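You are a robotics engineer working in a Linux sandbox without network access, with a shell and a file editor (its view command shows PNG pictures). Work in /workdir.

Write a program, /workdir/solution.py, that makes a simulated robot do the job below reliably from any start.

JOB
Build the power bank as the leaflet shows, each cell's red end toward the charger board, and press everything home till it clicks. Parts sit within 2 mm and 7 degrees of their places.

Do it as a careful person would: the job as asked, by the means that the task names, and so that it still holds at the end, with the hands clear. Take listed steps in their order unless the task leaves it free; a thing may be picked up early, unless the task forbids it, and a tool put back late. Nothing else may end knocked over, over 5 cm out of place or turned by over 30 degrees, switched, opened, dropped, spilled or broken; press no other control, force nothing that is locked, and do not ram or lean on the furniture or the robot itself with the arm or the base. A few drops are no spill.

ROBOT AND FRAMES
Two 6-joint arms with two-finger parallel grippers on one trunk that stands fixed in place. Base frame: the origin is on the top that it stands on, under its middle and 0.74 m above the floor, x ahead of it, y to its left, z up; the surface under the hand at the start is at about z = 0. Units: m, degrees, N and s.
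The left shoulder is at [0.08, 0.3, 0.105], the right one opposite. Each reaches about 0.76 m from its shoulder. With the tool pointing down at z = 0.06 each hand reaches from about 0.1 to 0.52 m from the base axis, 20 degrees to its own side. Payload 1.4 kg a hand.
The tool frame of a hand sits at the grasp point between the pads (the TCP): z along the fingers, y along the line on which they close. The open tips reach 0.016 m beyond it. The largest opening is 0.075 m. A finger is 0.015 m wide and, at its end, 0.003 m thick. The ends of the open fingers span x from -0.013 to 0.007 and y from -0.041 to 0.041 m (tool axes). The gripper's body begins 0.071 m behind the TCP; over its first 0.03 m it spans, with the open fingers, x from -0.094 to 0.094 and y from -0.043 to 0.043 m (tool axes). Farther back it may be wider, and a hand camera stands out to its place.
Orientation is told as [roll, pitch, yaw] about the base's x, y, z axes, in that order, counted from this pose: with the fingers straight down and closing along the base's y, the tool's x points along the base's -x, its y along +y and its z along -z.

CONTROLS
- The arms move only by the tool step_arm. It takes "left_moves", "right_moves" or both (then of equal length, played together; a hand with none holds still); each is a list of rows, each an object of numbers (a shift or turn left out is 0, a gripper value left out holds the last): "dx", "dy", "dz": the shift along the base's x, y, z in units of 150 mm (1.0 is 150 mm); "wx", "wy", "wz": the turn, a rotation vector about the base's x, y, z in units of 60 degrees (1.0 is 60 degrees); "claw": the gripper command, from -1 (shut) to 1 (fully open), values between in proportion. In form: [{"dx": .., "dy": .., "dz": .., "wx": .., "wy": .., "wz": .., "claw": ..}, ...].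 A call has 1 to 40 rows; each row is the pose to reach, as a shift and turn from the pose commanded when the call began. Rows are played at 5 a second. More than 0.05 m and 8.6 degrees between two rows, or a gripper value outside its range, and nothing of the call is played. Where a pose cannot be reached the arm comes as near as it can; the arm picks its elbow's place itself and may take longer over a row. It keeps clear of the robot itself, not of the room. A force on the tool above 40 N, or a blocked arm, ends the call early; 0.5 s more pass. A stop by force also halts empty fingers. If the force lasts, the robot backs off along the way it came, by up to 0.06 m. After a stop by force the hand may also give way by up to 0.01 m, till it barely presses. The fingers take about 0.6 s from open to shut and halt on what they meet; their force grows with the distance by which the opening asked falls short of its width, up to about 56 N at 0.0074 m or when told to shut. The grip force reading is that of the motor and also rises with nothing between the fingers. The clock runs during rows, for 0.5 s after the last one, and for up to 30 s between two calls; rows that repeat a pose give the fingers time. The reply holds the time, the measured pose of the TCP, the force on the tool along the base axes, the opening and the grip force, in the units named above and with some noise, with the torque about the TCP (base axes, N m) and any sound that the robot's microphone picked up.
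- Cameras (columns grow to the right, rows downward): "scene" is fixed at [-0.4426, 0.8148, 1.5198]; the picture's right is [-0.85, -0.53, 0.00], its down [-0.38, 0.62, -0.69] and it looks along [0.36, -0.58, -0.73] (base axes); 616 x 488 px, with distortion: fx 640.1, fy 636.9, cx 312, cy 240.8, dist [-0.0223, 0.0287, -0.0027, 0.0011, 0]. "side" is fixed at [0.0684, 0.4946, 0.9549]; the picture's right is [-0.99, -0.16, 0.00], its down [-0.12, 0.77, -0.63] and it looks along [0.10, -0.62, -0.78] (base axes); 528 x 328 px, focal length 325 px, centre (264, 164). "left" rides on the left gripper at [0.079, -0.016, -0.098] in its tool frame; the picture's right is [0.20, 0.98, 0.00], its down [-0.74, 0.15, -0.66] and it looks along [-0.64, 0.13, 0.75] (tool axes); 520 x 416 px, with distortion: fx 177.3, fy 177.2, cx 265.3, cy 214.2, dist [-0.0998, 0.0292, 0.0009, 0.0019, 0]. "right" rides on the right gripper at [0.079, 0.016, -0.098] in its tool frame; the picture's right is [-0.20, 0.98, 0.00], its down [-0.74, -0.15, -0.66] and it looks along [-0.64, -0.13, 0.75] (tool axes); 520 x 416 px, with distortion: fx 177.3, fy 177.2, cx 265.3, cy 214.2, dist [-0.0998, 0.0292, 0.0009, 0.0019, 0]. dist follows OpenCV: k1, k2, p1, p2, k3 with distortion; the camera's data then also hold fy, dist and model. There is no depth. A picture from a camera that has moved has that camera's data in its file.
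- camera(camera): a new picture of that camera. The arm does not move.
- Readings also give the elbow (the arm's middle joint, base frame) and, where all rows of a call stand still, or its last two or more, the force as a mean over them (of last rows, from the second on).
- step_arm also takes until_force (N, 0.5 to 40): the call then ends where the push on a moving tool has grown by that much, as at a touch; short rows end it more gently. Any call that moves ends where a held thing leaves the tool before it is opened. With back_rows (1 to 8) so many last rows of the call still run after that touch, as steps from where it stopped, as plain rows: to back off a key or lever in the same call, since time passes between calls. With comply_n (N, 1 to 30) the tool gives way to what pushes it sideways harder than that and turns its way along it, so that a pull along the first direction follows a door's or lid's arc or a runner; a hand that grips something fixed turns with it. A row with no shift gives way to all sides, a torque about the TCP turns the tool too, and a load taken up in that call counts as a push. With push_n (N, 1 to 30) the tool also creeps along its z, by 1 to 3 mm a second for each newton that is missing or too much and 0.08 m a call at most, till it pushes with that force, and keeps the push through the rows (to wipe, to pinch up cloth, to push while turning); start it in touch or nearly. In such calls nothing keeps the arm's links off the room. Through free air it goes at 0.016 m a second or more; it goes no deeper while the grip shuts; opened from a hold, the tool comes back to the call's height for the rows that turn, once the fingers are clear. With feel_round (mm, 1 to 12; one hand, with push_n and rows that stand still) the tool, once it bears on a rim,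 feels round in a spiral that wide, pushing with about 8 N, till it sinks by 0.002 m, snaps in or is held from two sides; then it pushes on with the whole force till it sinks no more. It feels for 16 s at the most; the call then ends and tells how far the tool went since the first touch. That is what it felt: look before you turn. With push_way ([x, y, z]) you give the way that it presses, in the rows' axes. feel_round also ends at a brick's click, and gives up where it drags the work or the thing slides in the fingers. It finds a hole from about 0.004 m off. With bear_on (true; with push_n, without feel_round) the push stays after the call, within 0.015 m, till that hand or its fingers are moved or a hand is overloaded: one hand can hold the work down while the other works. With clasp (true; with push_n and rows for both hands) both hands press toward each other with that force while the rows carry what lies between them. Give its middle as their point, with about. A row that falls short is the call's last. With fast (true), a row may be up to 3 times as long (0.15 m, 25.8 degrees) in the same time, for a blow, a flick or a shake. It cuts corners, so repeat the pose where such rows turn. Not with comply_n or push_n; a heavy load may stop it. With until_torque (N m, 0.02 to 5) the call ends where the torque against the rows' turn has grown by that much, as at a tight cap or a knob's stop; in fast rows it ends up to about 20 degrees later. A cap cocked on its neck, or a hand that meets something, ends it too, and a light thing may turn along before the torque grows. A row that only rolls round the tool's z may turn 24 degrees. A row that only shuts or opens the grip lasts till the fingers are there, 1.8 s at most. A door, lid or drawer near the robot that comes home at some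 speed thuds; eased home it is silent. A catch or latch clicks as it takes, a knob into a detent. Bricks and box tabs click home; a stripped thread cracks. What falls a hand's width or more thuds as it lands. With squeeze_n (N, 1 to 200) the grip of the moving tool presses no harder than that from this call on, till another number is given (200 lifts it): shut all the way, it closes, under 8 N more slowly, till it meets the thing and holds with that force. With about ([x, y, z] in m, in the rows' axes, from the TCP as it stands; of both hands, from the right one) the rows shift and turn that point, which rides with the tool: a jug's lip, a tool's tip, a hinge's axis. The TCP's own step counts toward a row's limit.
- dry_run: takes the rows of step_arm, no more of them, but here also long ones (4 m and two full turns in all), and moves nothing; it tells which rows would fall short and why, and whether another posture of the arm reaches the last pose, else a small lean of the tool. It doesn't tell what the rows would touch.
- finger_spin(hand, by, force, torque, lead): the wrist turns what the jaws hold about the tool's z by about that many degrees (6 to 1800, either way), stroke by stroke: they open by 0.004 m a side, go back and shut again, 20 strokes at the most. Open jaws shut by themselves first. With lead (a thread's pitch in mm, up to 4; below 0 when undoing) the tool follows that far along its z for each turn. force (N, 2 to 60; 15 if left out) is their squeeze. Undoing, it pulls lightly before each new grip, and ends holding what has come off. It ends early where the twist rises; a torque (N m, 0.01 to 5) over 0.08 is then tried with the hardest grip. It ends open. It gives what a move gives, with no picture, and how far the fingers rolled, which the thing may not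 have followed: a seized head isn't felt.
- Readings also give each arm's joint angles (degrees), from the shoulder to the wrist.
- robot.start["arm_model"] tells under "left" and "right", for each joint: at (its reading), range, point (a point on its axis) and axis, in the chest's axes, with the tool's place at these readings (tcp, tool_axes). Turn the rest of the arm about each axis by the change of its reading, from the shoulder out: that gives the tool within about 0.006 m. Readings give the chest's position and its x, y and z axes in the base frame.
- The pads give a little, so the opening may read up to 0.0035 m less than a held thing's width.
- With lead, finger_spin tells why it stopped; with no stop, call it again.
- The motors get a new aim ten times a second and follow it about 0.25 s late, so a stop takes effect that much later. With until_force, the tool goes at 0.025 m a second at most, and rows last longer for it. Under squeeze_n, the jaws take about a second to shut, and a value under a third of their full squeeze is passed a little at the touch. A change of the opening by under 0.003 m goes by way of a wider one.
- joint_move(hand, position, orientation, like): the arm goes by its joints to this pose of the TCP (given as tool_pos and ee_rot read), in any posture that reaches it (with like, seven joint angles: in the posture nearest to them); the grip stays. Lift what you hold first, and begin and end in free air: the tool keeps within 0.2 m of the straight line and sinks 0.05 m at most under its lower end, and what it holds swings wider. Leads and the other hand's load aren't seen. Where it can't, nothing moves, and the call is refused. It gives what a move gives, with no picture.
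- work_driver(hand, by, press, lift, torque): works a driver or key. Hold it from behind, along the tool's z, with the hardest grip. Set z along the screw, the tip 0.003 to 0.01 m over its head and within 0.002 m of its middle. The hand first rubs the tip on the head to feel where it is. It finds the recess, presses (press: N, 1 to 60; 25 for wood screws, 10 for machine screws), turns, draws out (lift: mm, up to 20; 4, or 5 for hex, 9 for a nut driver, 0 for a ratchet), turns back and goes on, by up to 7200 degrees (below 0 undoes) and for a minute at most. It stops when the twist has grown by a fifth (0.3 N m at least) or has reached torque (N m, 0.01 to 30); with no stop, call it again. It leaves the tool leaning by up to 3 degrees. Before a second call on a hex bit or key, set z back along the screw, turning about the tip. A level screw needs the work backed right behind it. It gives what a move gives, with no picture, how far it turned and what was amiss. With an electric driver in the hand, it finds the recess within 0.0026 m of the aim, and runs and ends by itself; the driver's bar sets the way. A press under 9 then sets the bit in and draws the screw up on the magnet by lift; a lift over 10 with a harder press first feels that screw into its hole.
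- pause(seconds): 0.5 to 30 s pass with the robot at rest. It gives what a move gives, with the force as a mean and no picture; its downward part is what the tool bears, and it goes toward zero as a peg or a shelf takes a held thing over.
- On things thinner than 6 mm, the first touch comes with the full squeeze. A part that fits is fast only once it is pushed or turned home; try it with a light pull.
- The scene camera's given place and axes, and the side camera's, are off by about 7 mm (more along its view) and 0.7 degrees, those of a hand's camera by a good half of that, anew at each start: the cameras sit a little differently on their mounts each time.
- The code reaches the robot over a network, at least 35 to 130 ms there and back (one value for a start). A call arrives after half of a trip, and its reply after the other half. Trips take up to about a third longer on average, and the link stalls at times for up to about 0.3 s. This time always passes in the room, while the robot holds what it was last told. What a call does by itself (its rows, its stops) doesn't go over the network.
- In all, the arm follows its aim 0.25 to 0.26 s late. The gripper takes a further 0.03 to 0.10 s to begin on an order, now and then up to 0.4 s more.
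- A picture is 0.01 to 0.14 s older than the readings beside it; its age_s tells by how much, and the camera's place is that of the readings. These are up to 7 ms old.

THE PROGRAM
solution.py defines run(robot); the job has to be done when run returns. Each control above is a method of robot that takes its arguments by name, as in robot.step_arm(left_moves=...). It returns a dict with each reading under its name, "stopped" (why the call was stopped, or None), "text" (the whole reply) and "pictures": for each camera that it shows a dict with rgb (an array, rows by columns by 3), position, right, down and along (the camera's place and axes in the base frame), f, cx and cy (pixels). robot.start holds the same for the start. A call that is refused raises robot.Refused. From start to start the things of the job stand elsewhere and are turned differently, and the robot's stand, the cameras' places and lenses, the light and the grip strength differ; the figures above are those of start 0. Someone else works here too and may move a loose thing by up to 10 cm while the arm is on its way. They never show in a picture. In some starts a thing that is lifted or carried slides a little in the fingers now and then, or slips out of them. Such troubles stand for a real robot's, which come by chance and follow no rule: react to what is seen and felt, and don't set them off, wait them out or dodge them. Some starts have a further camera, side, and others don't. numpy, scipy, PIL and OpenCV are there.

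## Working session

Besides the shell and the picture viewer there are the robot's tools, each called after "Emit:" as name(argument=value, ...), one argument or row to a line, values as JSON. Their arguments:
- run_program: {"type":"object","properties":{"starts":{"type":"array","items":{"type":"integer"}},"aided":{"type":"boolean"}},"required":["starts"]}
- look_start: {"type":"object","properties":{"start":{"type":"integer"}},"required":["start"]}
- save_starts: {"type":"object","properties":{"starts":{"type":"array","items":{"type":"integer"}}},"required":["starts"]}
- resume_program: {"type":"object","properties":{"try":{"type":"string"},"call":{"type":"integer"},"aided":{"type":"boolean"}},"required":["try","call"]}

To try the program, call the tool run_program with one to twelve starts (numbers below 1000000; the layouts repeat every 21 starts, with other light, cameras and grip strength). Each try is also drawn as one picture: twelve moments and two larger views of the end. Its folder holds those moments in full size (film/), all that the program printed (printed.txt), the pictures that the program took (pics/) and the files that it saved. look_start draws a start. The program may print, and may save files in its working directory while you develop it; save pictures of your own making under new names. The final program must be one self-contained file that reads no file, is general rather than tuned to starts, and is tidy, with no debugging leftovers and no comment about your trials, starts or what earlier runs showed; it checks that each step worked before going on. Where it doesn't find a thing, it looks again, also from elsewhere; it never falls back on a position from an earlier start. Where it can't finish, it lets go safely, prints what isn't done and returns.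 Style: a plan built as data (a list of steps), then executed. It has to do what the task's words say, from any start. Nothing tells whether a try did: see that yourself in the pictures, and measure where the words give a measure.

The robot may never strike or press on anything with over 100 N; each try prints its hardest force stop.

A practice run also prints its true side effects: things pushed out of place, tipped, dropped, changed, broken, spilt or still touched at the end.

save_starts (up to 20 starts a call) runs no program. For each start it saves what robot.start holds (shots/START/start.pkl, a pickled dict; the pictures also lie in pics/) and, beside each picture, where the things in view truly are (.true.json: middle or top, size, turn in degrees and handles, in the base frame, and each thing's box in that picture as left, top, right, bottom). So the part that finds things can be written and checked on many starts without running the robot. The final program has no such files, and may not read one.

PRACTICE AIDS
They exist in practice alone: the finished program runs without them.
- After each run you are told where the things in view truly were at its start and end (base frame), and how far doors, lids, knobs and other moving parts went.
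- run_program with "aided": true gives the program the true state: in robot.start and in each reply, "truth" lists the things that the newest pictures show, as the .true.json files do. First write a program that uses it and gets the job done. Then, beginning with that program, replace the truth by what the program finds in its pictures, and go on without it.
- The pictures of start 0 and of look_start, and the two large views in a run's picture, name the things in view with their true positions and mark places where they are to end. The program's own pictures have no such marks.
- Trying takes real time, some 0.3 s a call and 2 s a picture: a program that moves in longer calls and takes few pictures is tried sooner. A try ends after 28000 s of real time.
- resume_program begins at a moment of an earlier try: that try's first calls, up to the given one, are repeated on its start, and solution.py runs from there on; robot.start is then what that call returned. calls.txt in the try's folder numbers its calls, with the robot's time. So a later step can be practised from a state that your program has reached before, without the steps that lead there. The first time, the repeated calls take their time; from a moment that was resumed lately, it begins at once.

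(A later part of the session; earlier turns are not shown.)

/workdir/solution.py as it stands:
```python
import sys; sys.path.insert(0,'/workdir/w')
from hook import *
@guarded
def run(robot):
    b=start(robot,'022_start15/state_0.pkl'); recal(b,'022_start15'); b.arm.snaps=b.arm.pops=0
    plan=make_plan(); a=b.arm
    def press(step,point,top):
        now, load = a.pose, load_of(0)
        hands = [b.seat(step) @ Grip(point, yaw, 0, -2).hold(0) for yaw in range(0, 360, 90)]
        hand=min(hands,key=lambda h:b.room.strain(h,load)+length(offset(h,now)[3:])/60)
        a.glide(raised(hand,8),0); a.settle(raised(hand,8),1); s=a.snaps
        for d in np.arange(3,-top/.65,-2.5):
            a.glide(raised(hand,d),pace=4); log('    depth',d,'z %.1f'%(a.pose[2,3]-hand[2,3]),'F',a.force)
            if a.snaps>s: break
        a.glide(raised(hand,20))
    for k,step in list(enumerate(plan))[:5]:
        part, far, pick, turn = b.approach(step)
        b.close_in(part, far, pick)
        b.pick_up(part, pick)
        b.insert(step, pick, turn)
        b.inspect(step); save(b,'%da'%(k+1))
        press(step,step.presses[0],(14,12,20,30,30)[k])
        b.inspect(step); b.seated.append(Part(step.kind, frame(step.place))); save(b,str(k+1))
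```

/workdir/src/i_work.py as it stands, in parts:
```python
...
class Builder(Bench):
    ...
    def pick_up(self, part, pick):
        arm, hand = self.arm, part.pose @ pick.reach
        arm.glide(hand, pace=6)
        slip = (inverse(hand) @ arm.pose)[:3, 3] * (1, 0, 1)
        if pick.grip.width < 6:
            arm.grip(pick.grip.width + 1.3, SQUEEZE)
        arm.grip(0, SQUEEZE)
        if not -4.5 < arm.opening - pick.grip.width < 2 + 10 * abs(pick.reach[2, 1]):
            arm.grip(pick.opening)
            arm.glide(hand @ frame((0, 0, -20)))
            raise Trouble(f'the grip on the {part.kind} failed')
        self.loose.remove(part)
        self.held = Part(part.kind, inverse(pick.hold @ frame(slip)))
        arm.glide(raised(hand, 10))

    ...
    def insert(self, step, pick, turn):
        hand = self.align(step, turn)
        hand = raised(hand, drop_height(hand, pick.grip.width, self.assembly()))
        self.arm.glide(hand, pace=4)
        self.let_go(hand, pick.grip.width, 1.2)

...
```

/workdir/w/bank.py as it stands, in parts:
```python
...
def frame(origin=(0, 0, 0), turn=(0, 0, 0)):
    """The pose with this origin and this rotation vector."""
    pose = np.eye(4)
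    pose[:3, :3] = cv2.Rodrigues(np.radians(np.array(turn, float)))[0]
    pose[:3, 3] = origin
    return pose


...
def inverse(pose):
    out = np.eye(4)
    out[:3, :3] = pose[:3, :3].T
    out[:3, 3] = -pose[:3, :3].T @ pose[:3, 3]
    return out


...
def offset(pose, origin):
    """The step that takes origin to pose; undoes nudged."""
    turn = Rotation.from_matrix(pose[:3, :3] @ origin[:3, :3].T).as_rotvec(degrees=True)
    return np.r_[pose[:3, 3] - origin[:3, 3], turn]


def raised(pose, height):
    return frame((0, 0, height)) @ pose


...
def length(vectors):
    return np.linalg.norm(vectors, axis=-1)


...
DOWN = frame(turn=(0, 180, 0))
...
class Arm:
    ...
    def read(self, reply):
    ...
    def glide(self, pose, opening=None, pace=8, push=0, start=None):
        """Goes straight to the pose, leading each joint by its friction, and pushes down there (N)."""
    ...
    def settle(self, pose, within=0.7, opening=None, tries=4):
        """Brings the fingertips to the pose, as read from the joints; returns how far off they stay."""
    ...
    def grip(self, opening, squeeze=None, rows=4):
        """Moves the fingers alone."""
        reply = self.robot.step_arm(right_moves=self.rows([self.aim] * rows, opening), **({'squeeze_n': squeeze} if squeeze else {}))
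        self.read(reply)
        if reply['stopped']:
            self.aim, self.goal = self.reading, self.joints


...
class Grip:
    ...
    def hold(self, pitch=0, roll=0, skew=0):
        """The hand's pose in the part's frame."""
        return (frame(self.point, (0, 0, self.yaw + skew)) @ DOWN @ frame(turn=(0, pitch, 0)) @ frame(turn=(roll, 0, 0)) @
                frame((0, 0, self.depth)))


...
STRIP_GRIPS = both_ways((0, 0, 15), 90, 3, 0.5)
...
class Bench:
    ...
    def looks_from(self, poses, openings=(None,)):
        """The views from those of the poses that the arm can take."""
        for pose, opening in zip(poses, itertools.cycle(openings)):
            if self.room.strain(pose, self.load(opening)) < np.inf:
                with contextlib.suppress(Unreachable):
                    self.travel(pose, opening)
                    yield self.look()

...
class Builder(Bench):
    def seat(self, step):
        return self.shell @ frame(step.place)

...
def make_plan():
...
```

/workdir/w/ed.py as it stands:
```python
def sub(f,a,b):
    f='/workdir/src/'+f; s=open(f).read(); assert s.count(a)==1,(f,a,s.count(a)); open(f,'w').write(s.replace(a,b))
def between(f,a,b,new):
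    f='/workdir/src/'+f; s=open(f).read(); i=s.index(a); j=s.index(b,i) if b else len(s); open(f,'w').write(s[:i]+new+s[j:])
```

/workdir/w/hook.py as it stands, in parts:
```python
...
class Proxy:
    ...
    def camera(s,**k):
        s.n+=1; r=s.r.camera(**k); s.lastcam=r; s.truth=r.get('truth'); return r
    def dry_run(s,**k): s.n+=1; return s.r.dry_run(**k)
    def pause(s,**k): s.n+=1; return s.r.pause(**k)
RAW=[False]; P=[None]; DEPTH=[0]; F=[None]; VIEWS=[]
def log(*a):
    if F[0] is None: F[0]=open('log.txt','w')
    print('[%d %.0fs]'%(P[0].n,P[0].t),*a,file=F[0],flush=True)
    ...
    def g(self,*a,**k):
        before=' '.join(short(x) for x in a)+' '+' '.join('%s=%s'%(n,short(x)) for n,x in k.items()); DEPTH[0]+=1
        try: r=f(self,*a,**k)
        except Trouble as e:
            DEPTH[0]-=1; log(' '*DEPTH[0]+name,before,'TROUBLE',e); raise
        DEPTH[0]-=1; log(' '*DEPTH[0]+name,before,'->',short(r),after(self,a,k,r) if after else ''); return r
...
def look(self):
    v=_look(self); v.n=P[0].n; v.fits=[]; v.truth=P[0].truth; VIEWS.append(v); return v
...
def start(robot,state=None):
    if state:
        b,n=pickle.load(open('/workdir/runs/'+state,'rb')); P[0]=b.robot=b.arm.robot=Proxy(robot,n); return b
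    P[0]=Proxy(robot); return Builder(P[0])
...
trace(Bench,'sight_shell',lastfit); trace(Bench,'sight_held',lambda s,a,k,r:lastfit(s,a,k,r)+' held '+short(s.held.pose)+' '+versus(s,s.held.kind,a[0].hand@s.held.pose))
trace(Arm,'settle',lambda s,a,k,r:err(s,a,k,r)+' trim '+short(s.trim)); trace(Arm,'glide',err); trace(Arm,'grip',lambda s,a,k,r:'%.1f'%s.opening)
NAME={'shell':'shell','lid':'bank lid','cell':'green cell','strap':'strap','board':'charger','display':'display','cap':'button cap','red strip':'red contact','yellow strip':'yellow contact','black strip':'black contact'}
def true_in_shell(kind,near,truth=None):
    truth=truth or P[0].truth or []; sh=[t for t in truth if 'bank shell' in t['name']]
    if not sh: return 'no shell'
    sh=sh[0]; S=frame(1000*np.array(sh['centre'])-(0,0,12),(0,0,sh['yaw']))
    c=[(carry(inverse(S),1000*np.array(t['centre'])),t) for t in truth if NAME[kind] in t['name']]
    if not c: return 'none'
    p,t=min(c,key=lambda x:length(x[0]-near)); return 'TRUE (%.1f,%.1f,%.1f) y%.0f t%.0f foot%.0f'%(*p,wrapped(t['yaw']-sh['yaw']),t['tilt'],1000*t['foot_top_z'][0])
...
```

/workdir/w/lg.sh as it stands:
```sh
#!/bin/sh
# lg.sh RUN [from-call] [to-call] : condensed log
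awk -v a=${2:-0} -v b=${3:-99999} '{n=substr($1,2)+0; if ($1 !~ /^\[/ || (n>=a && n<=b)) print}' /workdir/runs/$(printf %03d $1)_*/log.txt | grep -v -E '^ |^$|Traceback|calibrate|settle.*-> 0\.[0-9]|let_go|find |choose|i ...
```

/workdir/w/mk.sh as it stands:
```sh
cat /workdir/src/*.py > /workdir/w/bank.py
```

Emit:
resume_program(
  try="022_start15",
  call=63,
  aided=true,
)

```text
start 15: the program ran to its end; ended at 149 s after 64 calls; force stops 0; side effects: pb button is still touched; picture: runs/027_start15/film.png
truly, at the start (base frame, m): white bank shell middle [0.29, -0.206, 0.012], turned -89.0 degrees; red contact strip middle [0.339, -0.027, 0.014], turned 3.0 degrees; yellow contact strip middle [0.385, -0.025, 0.014], turned 3.0 degrees; black contact strip middle [0.431, -0.022, 0.014], turned 3.0 degrees; charger board middle [0.251, -0.007, 0.018], turned -87.0 degrees; level display middle [0.194, -0.151, 0.008], turned -171.0 degrees; blue button cap middle [0.473, -0.053, 0.008], turned 88.0 degrees; round green cell middle [0.17, -0.569, 0.009], turned 134.0 degrees; round green cell middle [0.155, -0.05, 0.009], turned 82.0 degrees; round green cell middle [0.311, -0.322, 0.009], turned -145.0 degrees; round green cell middle [0.192, -0.31, 0.009], turned -151.0 degrees; round green cell middle [0.491, -0.402, 0.009], turned 110.0 degrees; round green cell middle [0.489, -0.52, 0.009], turned -102.0 degrees; orange cell strap middle [0.271, -0.546, 0.013], turned -110.0 degrees; orange cell strap middle [0.366, -0.579, 0.013], turned -110.0 degrees; blue bank lid middle [0.415, -0.217, 0.019], turned -112.0 degrees
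truly, at the end (base frame, m): white bank shell middle [0.29, -0.206, 0.012], turned -89.0 degrees; red contact strip middle [0.339, -0.027, 0.014], turned 3.0 degrees; yellow contact strip middle [0.385, -0.025, 0.014], turned 3.0 degrees; black contact strip middle [0.431, -0.022, 0.014], turned 3.0 degrees; charger board middle [0.289, -0.132, 0.013], turned -89.0 degrees; level display middle [0.194, -0.151, 0.008], turned -171.0 degrees; blue button cap middle [0.28, -0.14, 0.054], turned 114.0 degrees; round green cell middle [0.17, -0.569, 0.009], turned 134.0 degrees; round green cell middle [0.155, -0.05, 0.009], turned 82.0 degrees; round green cell middle [0.311, -0.322, 0.009], turned -145.0 degrees; round green cell middle [0.192, -0.31, 0.009], turned -151.0 degrees; round green cell middle [0.491, -0.402, 0.009], turned 110.0 degrees; round green cell middle [0.489, -0.52, 0.009], turned -102.0 degrees; orange cell strap middle [0.271, -0.546, 0.013], turned -110.0 degrees; blue bank lid middle [0.415, -0.217, 0.019], turned -112.0 degrees; teal back cover middle [0.42, 0.34, 0.018], turned -90.0 degrees
ook.py", line 95, in run
    try: f(robot)
         ~^^^^^^^
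  File "solution.py", line 20, in run
    b.insert(step, pick, turn)
    ~~~~~~~~^^^^^^^^^^^^^^^^^^
  File "/workdir/w/hook.py", line 40, in g
    try: r=f(self,*a,**k)
           ~^^^^^^^^^^^^^
  File "/workdir/w/bank.py", line 1512, in insert
    hand = self.align(step, turn)
  File "/workdir/w/hook.py", line 40, in g
    try: r=f(self,*a,**k)
           ~^^^^^^^^^^^^^
  File "/workdir/w/bank.py", line 1493, in align
    raise Trouble(f'the {step.kind} is not where it was gripped')
bank.Trouble: the cap is not where it was gripped

calls 127 sim 149 real 92 cpu 7
```

```bash
cd /workdir && sh w/lg.sh 27 | grep -v 'glide.*pace=4 -> True'
```

```text
66 sight_loose v66 Fit(P(245.7,-7.5,15.3 h-86.5 t0.7) s0.91 v1.00) 
69 sight_loose v69 Fit(P(247.8,-9.7,15.7 h-87.1 t0.7) s0.83 v1.00) 
69 locate Fit(P(246.6,-7.9,13.5 h-86.7 t0.2) s0.00 v0.00) 
69 approach charger board Pick(P(-3.0,0.0,5.7 h-0.0 t0.0) y180 w55 o67 c0.6) P(0.0,0.0,0.0 h-0.0 t0.0)) 
75 close_in Fit(P(246.2,-7.6,13.9 h-86.7 t0.2) s0.69 v1.00)
76 glide P(246.0,-4.6,19.6 h-86.7 t0.2) pace=6 -> True err [ 0.03 1.88 1.06] F [0.2 0.1 1.1]
77 grip 0 15 -> None 54.3
81 sight_held v81 s0.68 v0.89) held P(3.9,-0.0,5.6 h0.1 t0.8) EST (-76.0,-1.0,45.6) y0 t1 TRUE (-77.0,-1.7,45.0) y0 t1 foot40
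86 settle P(284.6,-129.8,35.1 h-89.2 t1.2) 0.50 -> 1.35 err [-0.68 -1.16 -0.53] F [ 1. 0.8 -1. ]
87 sight_held v87 s0.71 v0.89) held P(3.9,0.0,5.5 h0.2 t0.9) EST (-71.9,-0.4,31.8) y0 t0 TRUE (-71.0,0.2,32.0) y0 t1 foot27
92 sight_held v92 s0.71 v0.89) held P(4.0,0.1,5.6 h0.2 t1.0) EST (-73.0,0.2,32.4) y0 t0 TRUE (-73.0,0.3,33.0) y0 t1 foot28
94 grip 57.00 -> None 56.7
96 inspect charger board -> [ 0.4 0.54 2.13 1.47 1.67 -0.49] v96 s0.72 EST (-73.2,0.4,14.5) y-0 t2 TRUE (-74.0,0.3,14.0) y0 t0 foot9
96 === SAVED 1a call 96
99 depth 3.0 z 3.4 F [0.3 1. 0.4]
100 depth 0.5 z 2.1 F [-0.2 0.9 1.4]
101 depth -2.0 z 1.9 F [0.5 0.3 5.4]
102 depth -4.5 z 1.7 F [-0.2 -1.2 5.1]
103 depth -7.0 z 1.6 F [-0.5 -1. 7. ]
104 depth -9.5 z 1.1 F [0. 0.2 8.4]
105 depth -12.0 z 0.8 F [ 0.9 1.5 10.3]
106 depth -14.5 z 0.6 F [-0.2 1.2 12.5]
107 !! None ['heard: snap']
107 depth -17.0 z 0.5 F [-0.8 1.4 15.7]
109 inspect charger board -> [ 1.54 0.07 2.47 1.32 1.82 -0.73] v109 s0.67 EST (-72.0,-0.0,14.9) y-1 t2 TRUE (-74.0,0.3,13.0) y0 t0 foot8
109 === SAVED 1 call 109
112 sight_loose v112 Fit(P(471.3,-53.3,-1.7 h1.5 t0.6) s1.00 v1.00) 
115 sight_loose v115 Fit(P(469.5,-53.9,-1.6 h4.7 t0.6) s1.00 v1.00) 
115 locate Fit(P(469.4,-53.8,0.4 h3.5 t0.2) s0.00 v0.00) 
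115 approach button cap Pick(P(0.6,0.0,8.1 h180.0 t12.0) y0 w8 o20 c2.6) P(0.0,0.0,0.0 h120.0 t0.0)) 
121 close_in Fit(P(470.0,-54.7,0.6 h3.9 t0.2) s1.00 v1.00)
122 glide P(470.6,-54.6,8.6 h-176.1 t12.2) pace=6 -> True err [ 0.75 0.24 3.46] F [0.7 0.3 0.8]
123 grip 0 15 -> None 6.9
127 sight_held v127 arr -> False Fit(P(274.8,-139.8,40.7 h29.9 t0.4) s0.17 v0.50) held P(3.8,0.0,11.0 h180.0 t12.0) EST (-67.2,-9.5,46.6) y119 t0 TRUE (-66.2,-8.8,54.0) y-157 t1 foot46
bank.Trouble: the cap is not where it was gripped
```

```bash
cd /workdir && grep -E '^\[(11[6-9]|12[0-7]) ' runs/027_start15/log.txt | cut -c1-220; python w/show.py 27 121,127 200,100,320,220 both; sed -n '/def glide/,/def shiver/p' src/d_arm.py | head -5 >/dev/null
```

```text
[118 135s]  glide P(466.6,-54.0,23.9 h-176.5 t12.2)  -> True err [ 0.86 -1.57  2.27  0.4  -0.06 -0.18] F [1.3 0.1 0.3]
[120 141s]  settle P(466.6,-54.0,23.9 h-176.5 t12.2) 1  -> 0.42 err [ 0.07  0.42 -1.13  0.    0.21 -0.07] F [ 0.5  0.4 -0.4] trim [-0.02 -0.21 -0.03  0.01  0.   -0.02]
[121 141s] close_in cap@P(469.4,-53.8,0.4 h3.5 t0.2) Fit(P(469.4,-53.8,0.4 h3.5 t0.2) s0.00 v0.00) Pick(P(0.6,0.0,8.1 h180.0 t12.0) y0 w8 o20 c2.6)  -> None END Fit(P(470.0,-54.7,0.6 h3.9 t0.2) s1.00 v1.00)
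[122 142s]  glide P(470.6,-54.6,8.6 h-176.1 t12.2) pace=6 -> True err [ 0.75  0.24  3.46  0.33 -0.53 -0.15] F [0.7 0.3 0.8]
[123 144s]  grip 0 15  -> None 6.9
[124 146s]  glide P(470.6,-54.6,18.6 h-176.1 t12.2)  -> True err [ 0.15 -0.71  1.09  0.02  0.14 -0.03] F [-1.4 -0.7 -1.5]
[124 146s] pick_up cap@P(470.0,-54.7,0.6 h3.9 t0.2) Pick(P(0.6,0.0,8.1 h180.0 t12.0) y0 w8 o20 c2.6)  -> None 
[127 149s]   sight_held v127 arr  -> False Fit(P(274.8,-139.8,40.7 h29.9 t0.4) s0.17 v0.50) held P(3.8,0.0,11.0 h180.0 t12.0) EST (-67.2,-9.5,46.6) y119 t0 TRUE (-66.2,-8.8,54.0) y-157 t1 foot46
[127 149s]  align button cap P(0.0,0.0,0.0 h120.0 t0.0)  TROUBLE the cap is not where it was gripped
[127 149s] insert button cap Pick(P(0.6,0.0,8.1 h180.0 t12.0) y0 w8 o20 c2.6) P(0.0,0.0,0.0 h120.0 t0.0)  TROUBLE the cap is not where it was gripped
[127 149s] Traceback (most recent call last):
```

View /workdir/w/a.png

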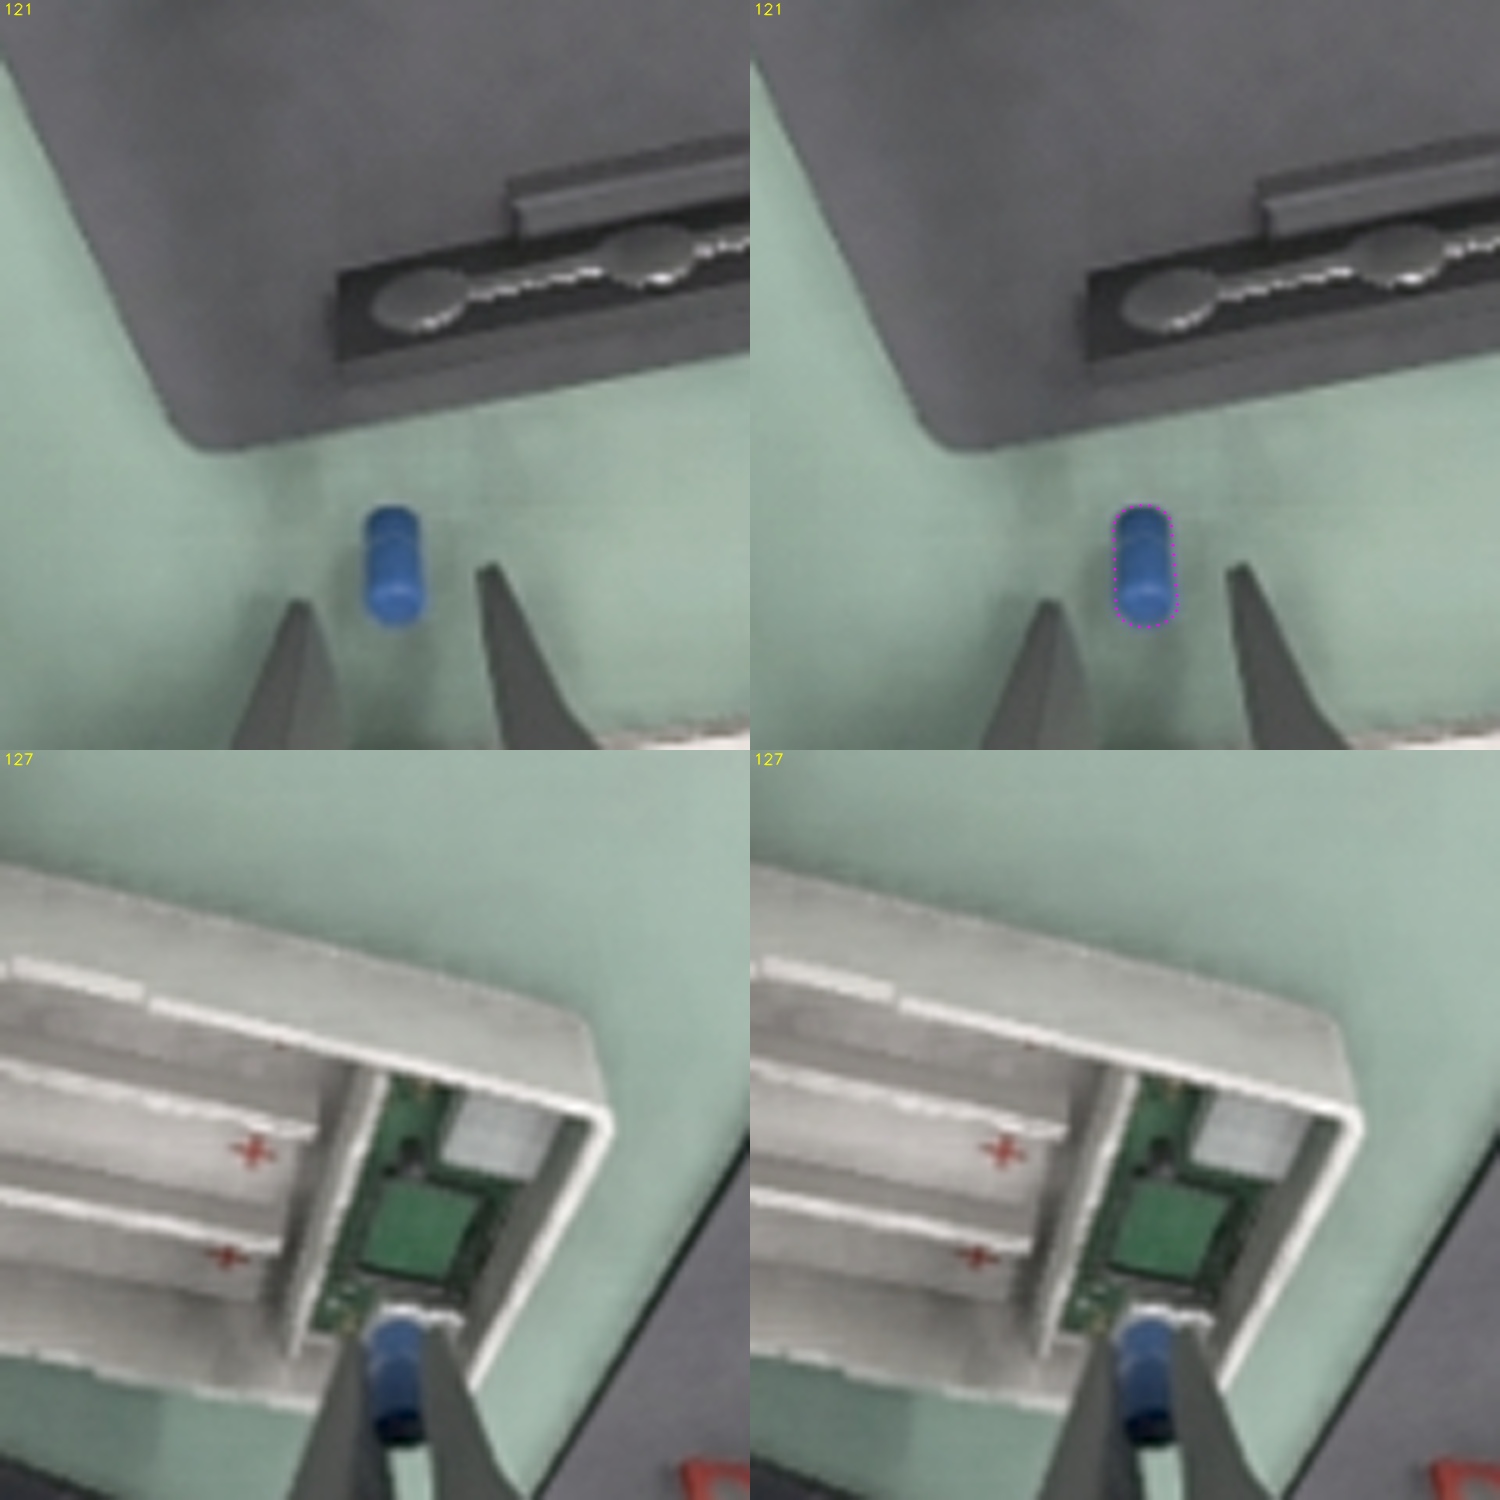

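```bash
cd /workdir && cat > /tmp/e.py <<'E'
import sys; sys.path.insert(0,'w')
from ed import *
sub('i_work.py',"        slip = (inverse(hand) @ arm.pose)[:3, 3] * (1, 0, 1)\n","")
sub('i_work.py',"        self.loose.remove(part)\n","        slip = (inverse(hand) @ arm.pose)[:3, 3] * (1, 0, 1)\n        self.loose.remove(part)\n")
E
python /tmp/e.py; sh w/mk.sh; sed -i "s/lambda s,a,k,r:'%.1f'%s.opening)/lambda s,a,k,r:'%.1f at %s'%(s.opening,short(s.pose)))/" w/hook.py
sed -i "s/b=start(robot,'022_start15\/state_0.pkl'); recal(b,'022_start15');/b=start(robot,'027_start15\/state_1.pkl');/; s/\[:5\]/[1:5]/" solution.py
```

```text
(no output)
```

Emit:
resume_program(
  try="027_start15",
  call=109,
  aided=true,
)

```text
start 15: the program ran to its end; ended at 317 s after 134 calls; force stops 0; side effects: none; picture: runs/028_start15/film.png
truly, at the start (base frame, m): white bank shell middle [0.29, -0.206, 0.012], turned -89.0 degrees; red contact strip middle [0.339, -0.027, 0.014], turned 3.0 degrees; yellow contact strip middle [0.385, -0.025, 0.014], turned 3.0 degrees; black contact strip middle [0.431, -0.022, 0.014], turned 3.0 degrees; charger board middle [0.251, -0.007, 0.018], turned -87.0 degrees; level display middle [0.194, -0.151, 0.008], turned -171.0 degrees; blue button cap middle [0.473, -0.053, 0.008], turned 88.0 degrees; round green cell middle [0.17, -0.569, 0.009], turned 134.0 degrees; round green cell middle [0.155, -0.05, 0.009], turned 82.0 degrees; round green cell middle [0.311, -0.322, 0.009], turned -145.0 degrees; round green cell middle [0.192, -0.31, 0.009], turned -151.0 degrees; round green cell middle [0.491, -0.402, 0.009], turned 110.0 degrees; round green cell middle [0.489, -0.52, 0.009], turned -102.0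 degrees; orange cell strap middle [0.271, -0.546, 0.013], turned -110.0 degrees; orange cell strap middle [0.366, -0.579, 0.013], turned -110.0 degrees; blue bank lid middle [0.415, -0.217, 0.019], turned -112.0 degrees
truly, at the end (base frame, m): white bank shell middle [0.29, -0.205, 0.012], turned -88.0 degrees; red contact strip middle [0.288, -0.149, 0.012], turned -88.0 degrees; yellow contact strip middle [0.384, -0.025, 0.014], turned 3.0 degrees; black contact strip middle [0.43, -0.022, 0.014], turned 3.0 degrees; charger board middle [0.288, -0.132, 0.013], turned -89.0 degrees; level display middle [0.291, -0.132, 0.017], turned 92.0 degrees; blue button cap middle [0.276, -0.138, 0.02], turned 124.0 degrees; round green cell middle [0.155, -0.05, 0.009], turned 82.0 degrees; round green cell middle [0.311, -0.322, 0.009], turned -145.0 degrees; round green cell middle [0.192, -0.31, 0.009], turned -151.0 degrees; round green cell middle [0.491, -0.402, 0.009], turned 110.0 degrees; round green cell middle [0.489, -0.52, 0.009], turned -102.0 degrees; orange cell strap middle [0.271, -0.546, 0.013], turned -110.0 degrees; orange cell strap middle [0.366, -0.579, 0.013], turned -110.0 degrees; blue bank lid middle [0.415, -0.217, 0.019], turned -112.0 degrees; teal back cover middle [0.42, 0.34, 0.018], turned -90.0 degrees
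"solution.py", line 17, in run
    part, far, pick, turn = b.approach(step)
                            ~~~~~~~~~~^^^^^^
  File "/workdir/w/hook.py", line 40, in g
    try: r=f(self,*a,**k)
           ~^^^^^^^^^^^^^
  File "/workdir/w/bank.py", line 1443, in approach
    pick, turn = self.choose(part, step)
                 ~~~~~~~~~~~^^^^^^^^^^^^
  File "/workdir/w/hook.py", line 40, in g
    try: r=f(self,*a,**k)
           ~^^^^^^^^^^^^^
  File "/workdir/w/bank.py", line 1436, in choose
    raise Trouble(f'the {part.kind} cannot be reached')
bank.Trouble: the yellow strip cannot be reached

calls 243 sim 317 real 174 cpu 9
```

```bash
cd /workdir && sh w/lg.sh 28 | grep -v 'glide.*pace=4 -> True'
```

```text
112 sight_loose v112 Fit(P(471.9,-52.7,-2.0 h1.7 t0.6) s1.00 v1.00) 
115 sight_loose v115 Fit(P(469.8,-54.4,-1.7 h-4.9 t0.6) s1.00 v1.00) 
115 locate Fit(P(469.6,-53.7,0.6 h-2.1 t0.2) s0.00 v0.00) 
115 approach button cap Pick(P(0.6,0.0,8.1 h180.0 t12.0) y0 w8 o20 c2.6) P(0.0,0.0,0.0 h120.0 t0.0)) 
120 close_in Fit(P(469.6,-54.9,0.6 h-2.9 t0.2) s1.00 v1.00)
121 glide P(470.2,-55.0,8.7 h177.1 t12.2) pace=6 -> True err [ 2.11 -0.48 3.34] F [ 0.2 0. -0.1]
122 grip 0 15 -> None 6.7 at P(471.8,-57.0,8.0 h176.7 t12.4)
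126 sight_held v126 s0.92 v0.36) held P(3.5,-0.1,6.5 h180.0 t11.8) EST (-67.9,-8.3,46.8) y119 t0 TRUE (-66.1,-7.8,49.0) y-150 t0 foot41
132 sight_held v132 s0.92 v0.33) held P(3.4,-0.0,6.4 h180.0 t11.7) EST (-68.0,-11.5,29.5) y120 t0 TRUE (-69.2,-11.8,30.0) y-149 t1 foot22
135 sight_held v135 s1.00 v0.33) held P(3.3,0.0,6.4 h180.0 t11.7) EST (-68.3,-10.9,28.9) y120 t0 TRUE (-68.2,-10.8,29.0) y-149 t1 foot22
137 grip 10.40 -> None 11.0 at P(274.7,-137.6,20.4 h-149.3 t11.8)
139 inspect button cap -> [-0.24 0.43 0.36 -0.66 0.67 -0.52] v139 s0.97 EST (-68.5,-10.8,20.6) y-1 t1 TRUE (-68.2,-10.8,22.0) y-148 t0 foot14
139 === SAVED 2a call 139
142 depth 3.0 z 3.7 F [-0.1 -0.2 0.5]
143 depth 0.5 z 1.5 F [ 0.5 -0.8 0.5]
144 depth -2.0 z 1.0 F [ 0. -0.8 3.1]
145 depth -4.5 z 0.5 F [-0.1 0.3 5.2]
146 depth -7.0 z 0.3 F [0.1 0.3 6.7]
147 !! None ['heard: snap']
147 depth -9.5 z -0.4 F [0.1 0.7 7.5]
149 inspect button cap -> [-0.07 -0.2 -0.43 -2.68 1.04 -1.03] v149 s1.00 EST (-68.2,-11.1,19.8) y-1 t3 TRUE (-68.2,-10.8,20.0) y-148 t0 foot13
149 === SAVED 2 call 149
152 sight_loose v152 Fit(P(189.2,-150.8,1.0 h-170.9 t1.3) s0.98 v1.00) 
155 sight_loose v155 Fit(P(190.6,-152.1,0.9 h-172.0 t1.2) s1.00 v1.00) 
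155 locate Fit(P(189.6,-151.3,0.4 h-171.2 t0.4) s0.00 v0.00) 
155 approach display Pick(P(-0.0,-0.0,9.0 h90.0 t0.0) y90 w14 o26 c0.8) P(0.0,0.0,0.0 h-0.0 t0.0)) 
162 close_in Fit(P(189.4,-151.3,0.5 h-171.4 t0.4) s0.99 v1.00)
163 glide P(189.3,-151.3,9.5 h-81.4 t0.4) pace=6 -> True err [-0.98 0.08 -0.16] F [-0.2 -0.2 0.9]
164 grip 0 15 -> None 13.5 at P(188.3,-152.6,8.1 h-81.6 t0.3)
168 sight_held v168 s0.93 v0.67) held P(-1.1,-0.1,7.1 h-89.9 t0.2) EST (-74.1,1.1,50.2) y1 t0 TRUE (-75.0,1.3,49.0) y-179 t0 foot42
171 sight_held v171 s0.91 v0.67) held P(-1.3,-0.1,7.1 h-89.9 t0.3) EST (-73.5,3.4,36.7) y0 t1 TRUE (-71.9,4.3,35.0) y179 t0 foot27
173 sight_held v173 s0.94 v0.67) held P(-1.3,-0.2,7.0 h-89.9 t0.7) EST (-73.2,3.3,36.3) y0 t0 TRUE (-73.0,3.3,35.0) y-180 t1 foot27
175 grip 16.40 -> None 16.4 at P(286.2,-133.8,20.6 h-179.0 t0.6)
177 inspect display -> [ 0.78 -0.5 2.24 -0.29 -0.76 -0.46] v177 s0.81 EST (-72.9,2.5,19.8) y-0 t1 TRUE (-73.0,3.3,19.0) y-180 t0 foot11
177 === SAVED 3a call 177
180 depth 3.0 z 4.3 F [0.6 0.2 0.1]
181 depth 0.5 z 1.2 F [ 0.2 -0.3 0.7]
182 !! None ['heard: snap']
182 depth -2.0 z -0.6 F [ 0.5 -0.3 2.4]
184 inspect display -> [ 1.45 -0.72 1.76 0.31 -4.69 -0.61] v184 s0.92 EST (-72.8,2.2,19.3) y-1 t5 TRUE (-73.0,3.3,17.0) y-180 t0 foot10
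184 === SAVED 3 call 184
187 sight_loose v187 Fit(P(335.7,-26.3,3.9 h-175.4 t1.4) s0.92 v0.69) 
190 sight_loose v190 Fit(P(334.2,-28.8,4.1 h-177.3 t1.4) s0.78 v1.00) 
190 locate Fit(P(334.6,-28.0,5.6 h-176.6 t0.4) s0.00 v0.00) 
190 approach red strip Pick(P(-0.0,-0.0,14.5 h90.0 t0.0) y90 w3 o15 c0.9) P(0.0,0.0,0.0 h-0.0 t0.0)) 
197 close_in Fit(P(334.7,-27.5,5.5 h-176.7 t0.4) s0.60 v1.00)
198 glide P(334.5,-28.1,20.1 h-86.6 t0.4) pace=6 -> True err [-0.29 1.19 2.01] F [-0.2 0.6 1.5]
199 grip 4.30 15 -> None 5.2 at P(334.1,-27.4,20.6 h-86.6 t0.6)
200 grip 0 15 -> None 3.2 at P(334.1,-27.5,20.5 h-86.6 t0.6)
204 sight_held v204 s0.57 v0.45) held P(0.3,-0.9,14.4 h-89.7 t1.5) EST (-56.7,1.1,48.5) y0 t2 TRUE (-57.0,-0.0,48.0) y1 t2 foot39
210 sight_held v210 s0.55 v0.45) held P(0.2,-1.0,14.4 h-89.6 t1.8) EST (-55.9,0.2,36.1) y-0 t0 TRUE (-55.0,1.0,36.0) y0 t1 foot27
215 sight_held v215 s0.57 v0.45) held P(0.3,-1.1,14.4 h-89.5 t2.1) EST (-56.3,0.1,36.5) y-0 t0 TRUE (-56.0,-0.0,36.0) y1 t1 foot27
217 grip 5.40 -> None 4.2 at P(283.7,-149.6,18.5 h-178.4 t2.1)
219 inspect red strip -> [ 1.04 -1.1 -0.98 1.88 -2.33 -0.27] v219 s0.63 EST (-55.3,-1.4,11.4) y-0 t3 TRUE (-56.0,-0.0,12.0) y0 t0 foot4
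219 === SAVED 4a call 219
222 depth 3.0 z 3.9 F [-0.2 -0.3 0.5]
223 depth 0.5 z 1.7 F [1. 0.3 0.6]
224 depth -2.0 z -0.2 F [0.3 0.2 2.3]
225 depth -4.5 z -0.4 F [0.1 0.6 4. ]
226 depth -7.0 z -0.5 F [0.2 0.2 6. ]
227 depth -9.5 z -0.7 F [ 0.5 -0.7 8.5]
228 depth -12.0 z -0.7 F [ 1.2 0. 10.1]
229 depth -14.5 z -0.9 F [ 1.3 0.1 13.5]
230 depth -17.0 z -1.1 F [ 1.5 -0.3 15.3]
231 depth -19.5 z -1.2 F [ 1.9 0.3 16.1]
232 depth -22.0 z -1.7 F [ 1.6 -0.2 17. ]
233 depth -24.5 z -1.9 F [ 1.9 -0.5 18.4]
234 depth -27.0 z -2.1 F [ 2.1 -0.6 20.8]
235 depth -29.5 z -2.2 F [ 1.6 0.1 23. ]
236 depth -32.0 z -2.3 F [ 0.8 -0.2 24.3]
237 depth -34.5 z -2.5 F [ 0.2 -1.9 25.3]
238 depth -37.0 z -2.7 F [-0.1 -1.1 25.9]
239 depth -39.5 z -3.7 F [ 1.3 -2.1 28.3]
240 depth -42.0 z -4.1 F [ 1.7 -1.9 29.2]
241 depth -44.5 z -5.0 F [ 1.5 -1.7 29.9]
243 inspect red strip -> [ 0.98 -0.44 -0.22 1. -4.04 0.14] v243 s0.73 EST (-55.6,-0.6,12.2) y0 t4 TRUE (-56.0,-0.0,12.0) y0 t0 foot4
243 === SAVED 4 call 243
243 approach yellow strip TROUBLE the yellow strip cannot be reached
bank.Trouble: the yellow strip cannot be reached
```

```bash
cd /workdir
python -c "
from PIL import Image
im=Image.open('runs/028_start15/film.png'); print(im.size)"; ls runs/028_start15 runs/028_start15/film | head -70; python w/show.py 28 215,219,243,149 170,50,370,230 raw
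```

```text
(1280, 1000)
runs/028_start15:
calls.txt
film
film.png
log.txt
pics
printed.txt
solution.py
state_2.pkl
state_2a.pkl
state_3.pkl
state_3a.pkl
state_4.pkl
state_4a.pkl
v112.pkl
v115.pkl
v120.pkl
v126.pkl
v132.pkl
v135.pkl
v139.pkl
v149.pkl
v152.pkl
v155.pkl
v160.pkl
v162.pkl
v168.pkl
v171.pkl
v173.pkl
v177.pkl
v184.pkl
v187.pkl
v190.pkl
v197.pkl
v204.pkl
v210.pkl
v215.pkl
v219.pkl
v243.pkl

runs/028_start15/film:
00_53s.png
01_73s.png
02_86s.png
03_104s.png
04_116s.png
05_142s.png
06_160s.png
07_189s.png
08_212s.png
09_251s.png
10_280s.png
11_317s.png
```

View /workdir/w/a.png

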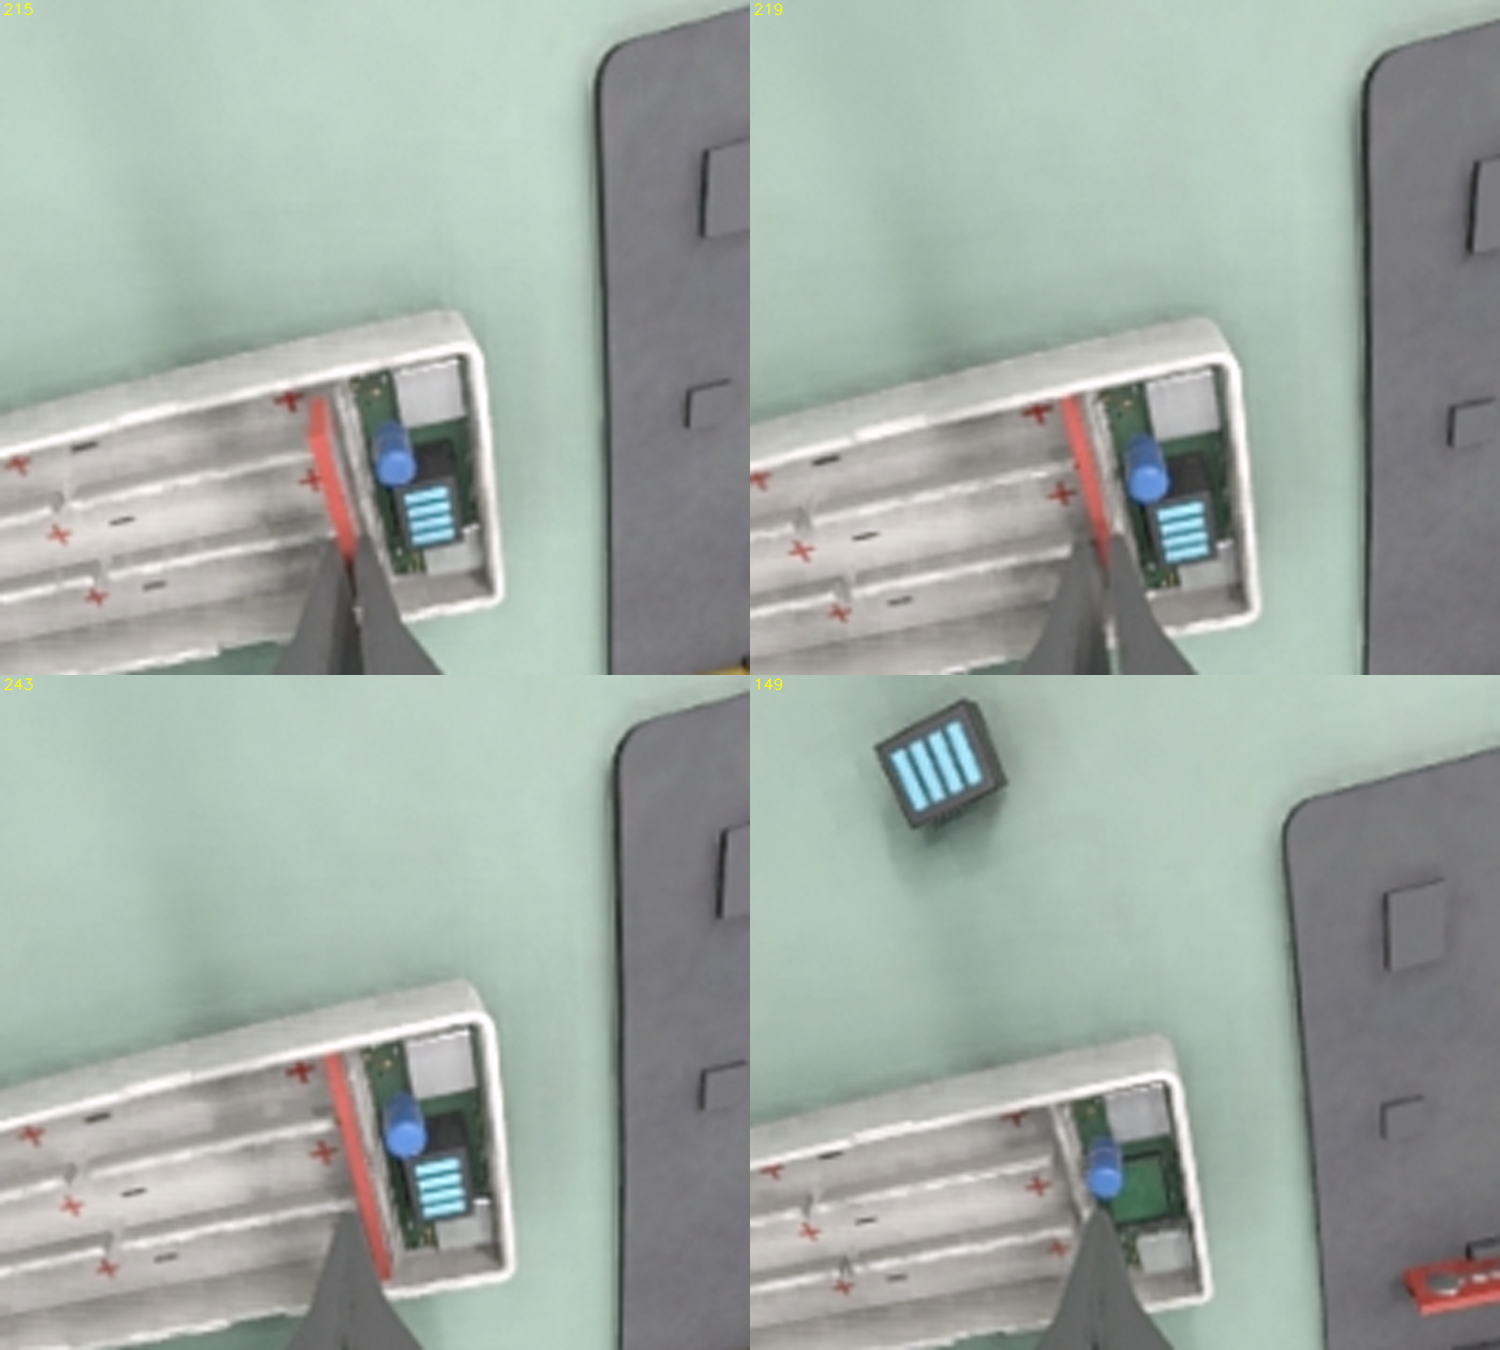

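```bash
cd /workdir && python - <<'E'
s=open('w/hook.py').read()
s=s.replace("s.truth=r.get('truth'); return r","s.truth=r.get('truth')\n        if 'heard' in r['text']: log('  !! in camera call',[l for l in r['text'].split('\\n') if 'heard' in l])\n        return r")
open('w/hook.py','w').write(s)
E
cat > solution.py <<'E'
import sys; sys.path.insert(0,'/workdir/w')
from hook import *
@guarded
def run(robot):
    b=start(robot,'028_start15/state_4.pkl'); a=b.arm; plan=make_plan(); step=plan[3]
    hand=min([b.seat(step)@g.hold() for g in STRIP_GRIPS],key=lambda h:length(offset(h,a.pose)[3:]))
    a.glide(raised(hand,14),7); a.settle(raised(hand,14)); a.glide(hand,pace=4); a.grip(4.3,15); a.grip(0,15)
    for h in (5,10,16):
        a.glide(raised(hand,h),pace=4); b.look(); log(a.force,true_in_shell('red strip',(-56,0,12)),[t['centre'] for t in P[0].truth if 'shell' in t['name']])
    a.glide(hand,pace=4); a.grip(6); a.glide(raised(hand,60))
    # leaflet
    for y in (-380,-300,-220):
        p=frame((400,y+100,130))@frame(turn=(0,-35,0))@frame(turn=(0,0,0))@DOWN
        for v in b.looks_from([p],(75,)): pass
E
```

```text
(no output)
```

Emit:
resume_program(
  try="028_start15",
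  call=243,
  aided=true,
)

```text
start 15: the program ran to its end; ended at 341 s after 23 calls; force stops 0; side effects: none; picture: runs/029_start15/film.png
truly, at the start (base frame, m): white bank shell middle [0.29, -0.206, 0.012], turned -89.0 degrees; red contact strip middle [0.339, -0.027, 0.014], turned 3.0 degrees; yellow contact strip middle [0.385, -0.025, 0.014], turned 3.0 degrees; black contact strip middle [0.431, -0.022, 0.014], turned 3.0 degrees; charger board middle [0.251, -0.007, 0.018], turned -87.0 degrees; level display middle [0.194, -0.151, 0.008], turned -171.0 degrees; blue button cap middle [0.473, -0.053, 0.008], turned 88.0 degrees; round green cell middle [0.17, -0.569, 0.009], turned 134.0 degrees; round green cell middle [0.155, -0.05, 0.009], turned 82.0 degrees; round green cell middle [0.311, -0.322, 0.009], turned -145.0 degrees; round green cell middle [0.192, -0.31, 0.009], turned -151.0 degrees; round green cell middle [0.491, -0.402, 0.009], turned 110.0 degrees; round green cell middle [0.489, -0.52, 0.009], turned -102.0 degrees; orange cell strap middle [0.271, -0.546, 0.013], turned -110.0 degrees; orange cell strap middle [0.366, -0.579, 0.013], turned -110.0 degrees; blue bank lid middle [0.415, -0.217, 0.019], turned -112.0 degrees
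truly, at the end (base frame, m): white bank shell middle [0.29, -0.201, 0.012], turned -88.0 degrees; red contact strip middle [0.287, -0.149, 0.016], turned -88.0 degrees; yellow contact strip middle [0.385, -0.025, 0.014], turned 3.0 degrees; black contact strip middle [0.43, -0.022, 0.014], turned 3.0 degrees; charger board middle [0.287, -0.128, 0.013], turned -88.0 degrees; level display middle [0.29, -0.128, 0.017], turned 92.0 degrees; blue button cap middle [0.275, -0.127, 0.02], turned -121.0 degrees; round green cell middle [0.17, -0.569, 0.009], turned 134.0 degrees; round green cell middle [0.155, -0.05, 0.009], turned 82.0 degrees; round green cell middle [0.311, -0.322, 0.009], turned -145.0 degrees; round green cell middle [0.192, -0.31, 0.009], turned -151.0 degrees; round green cell middle [0.491, -0.402, 0.009], turned 110.0 degrees; round green cell middle [0.489, -0.52, 0.009], turned -102.0 degrees; orange cell strap middle [0.271, -0.546, 0.013], turned -110.0 degrees; orange cell strap middle [0.366, -0.579, 0.013], turned -110.0 degrees; blue bank lid middle [0.415, -0.217, 0.019], turned -112.0 degrees
calls 266 sim 341 real 23 cpu 1
```

```bash
cd /workdir && cut -c1-200 runs/029_*/log.txt; ls runs/029_*/pics runs/003_start1/pics runs/004_start4/pics | head -80
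```

```text
[244 319s] glide P(283.0,-150.1,32.4 h-178.3 t0.3) 7  -> True err [ 0.83  0.89  0.75  0.22 -0.07  0.07] F [ 0.2 -0.2  2. ]
[245 322s] settle P(283.0,-150.1,32.4 h-178.3 t0.3)  -> 0.10 err [-0.09  0.05 -0.54  0.02  0.12  0.16] F [-0.6 -0.8 -0.3] trim [ 0.09 -0.22 -0.04  0.07 -0.04  0.08]
[246 324s]    !! None ['heard: pop']
[246 324s] glide P(283.0,-150.1,18.4 h-178.3 t0.3) pace=4 -> True err [ 1.31  0.93  3.59  0.22 -0.17  0.17] F [1.1 0.5 2. ]
[247 326s] grip 4.30 15  -> None 4.6 at P(284.4,-148.9,22.0 h-178.2 t0.4)
[248 327s] grip 0 15  -> None 0.0 at P(284.5,-148.8,21.8 h-178.2 t0.5)
[249 328s] glide P(283.0,-150.1,23.4 h-178.3 t0.3) pace=4 -> True err [-0.55  0.23 -0.21  0.12  0.22  0.16] F [ 1.3  0.  -2.1]
[250 328s] [ 1.3  0.  -2.1] TRUE (-52.0,-0.2,16.0) y0 t76 foot12 [[0.29, -0.205, 0.012]]
[251 329s] glide P(283.0,-150.1,28.4 h-178.3 t0.3) pace=4 -> True err [0.12 0.38 0.07 0.22 0.13 0.17] F [ 0.2  0.4 -1.2]
[252 329s] [ 0.2  0.4 -1.2] TRUE (-52.0,-0.2,16.0) y0 t76 foot12 [[0.29, -0.205, 0.012]]
[253 331s] glide P(283.0,-150.1,34.4 h-178.3 t0.3) pace=4 -> True err [ 0.3   0.51 -0.06  0.22  0.03  0.17] F [-0.1  0.5 -1.7]
[254 331s] [-0.1  0.5 -1.7] TRUE (-52.0,-0.2,16.0) y0 t76 foot12 [[0.29, -0.205, 0.012]]
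[255 332s] glide P(283.0,-150.1,18.4 h-178.3 t0.3) pace=4 -> True err [-0.02  0.36  3.38  0.32  0.03  0.17] F [ 0.6 -0.3  1.8]
[256 334s] grip 6  -> None 6.1 at P(282.8,-150.3,21.7 h-178.2 t0.2)
[257 336s] glide P(283.0,-150.1,78.4 h-178.3 t0.3)  -> True err [ 0.49 -0.94  0.26  0.02  0.32  0.06] F [-0.8  1.1 -0.6]
runs/003_start1/pics:
000_left.json
000_left.png
000_right.json
000_right.png
000_scene.json
000_scene.png
000_side.json
000_side.png

runs/004_start4/pics:
000_left.json
000_left.png
000_right.json
000_right.png
000_scene.json
000_scene.png
000_side.json
000_side.png
002_right.json
002_right.png
005_right.json
005_right.png
007_right.json
007_right.png
009_right.json
009_right.png
011_right.json
011_right.png
014_right.json
014_right.png
016_right.json
016_right.png
020_right.json
020_right.png
022_right.json
022_right.png
024_right.json
024_right.png
026_right.json
026_right.png
029_right.json
029_right.png
031_right.json
031_right.png
033_right.json
033_right.png
036_right.json
036_right.png
038_right.json
038_right.png
041_right.json
041_right.png
043_right.json
043_right.png
046_right.json
046_right.png
048_right.json
048_right.png
050_right.json
050_right.png
053_right.json
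053_right.png
055_right.json
055_right.png
058_right.json
058_right.png
060_right.json
060_right.png
063_right.json
063_right.png
065_right.json
065_right.png
067_right.json
067_right.png
070_right.json
070_right.png
072_right.json
072_right.png
074_right.json
```

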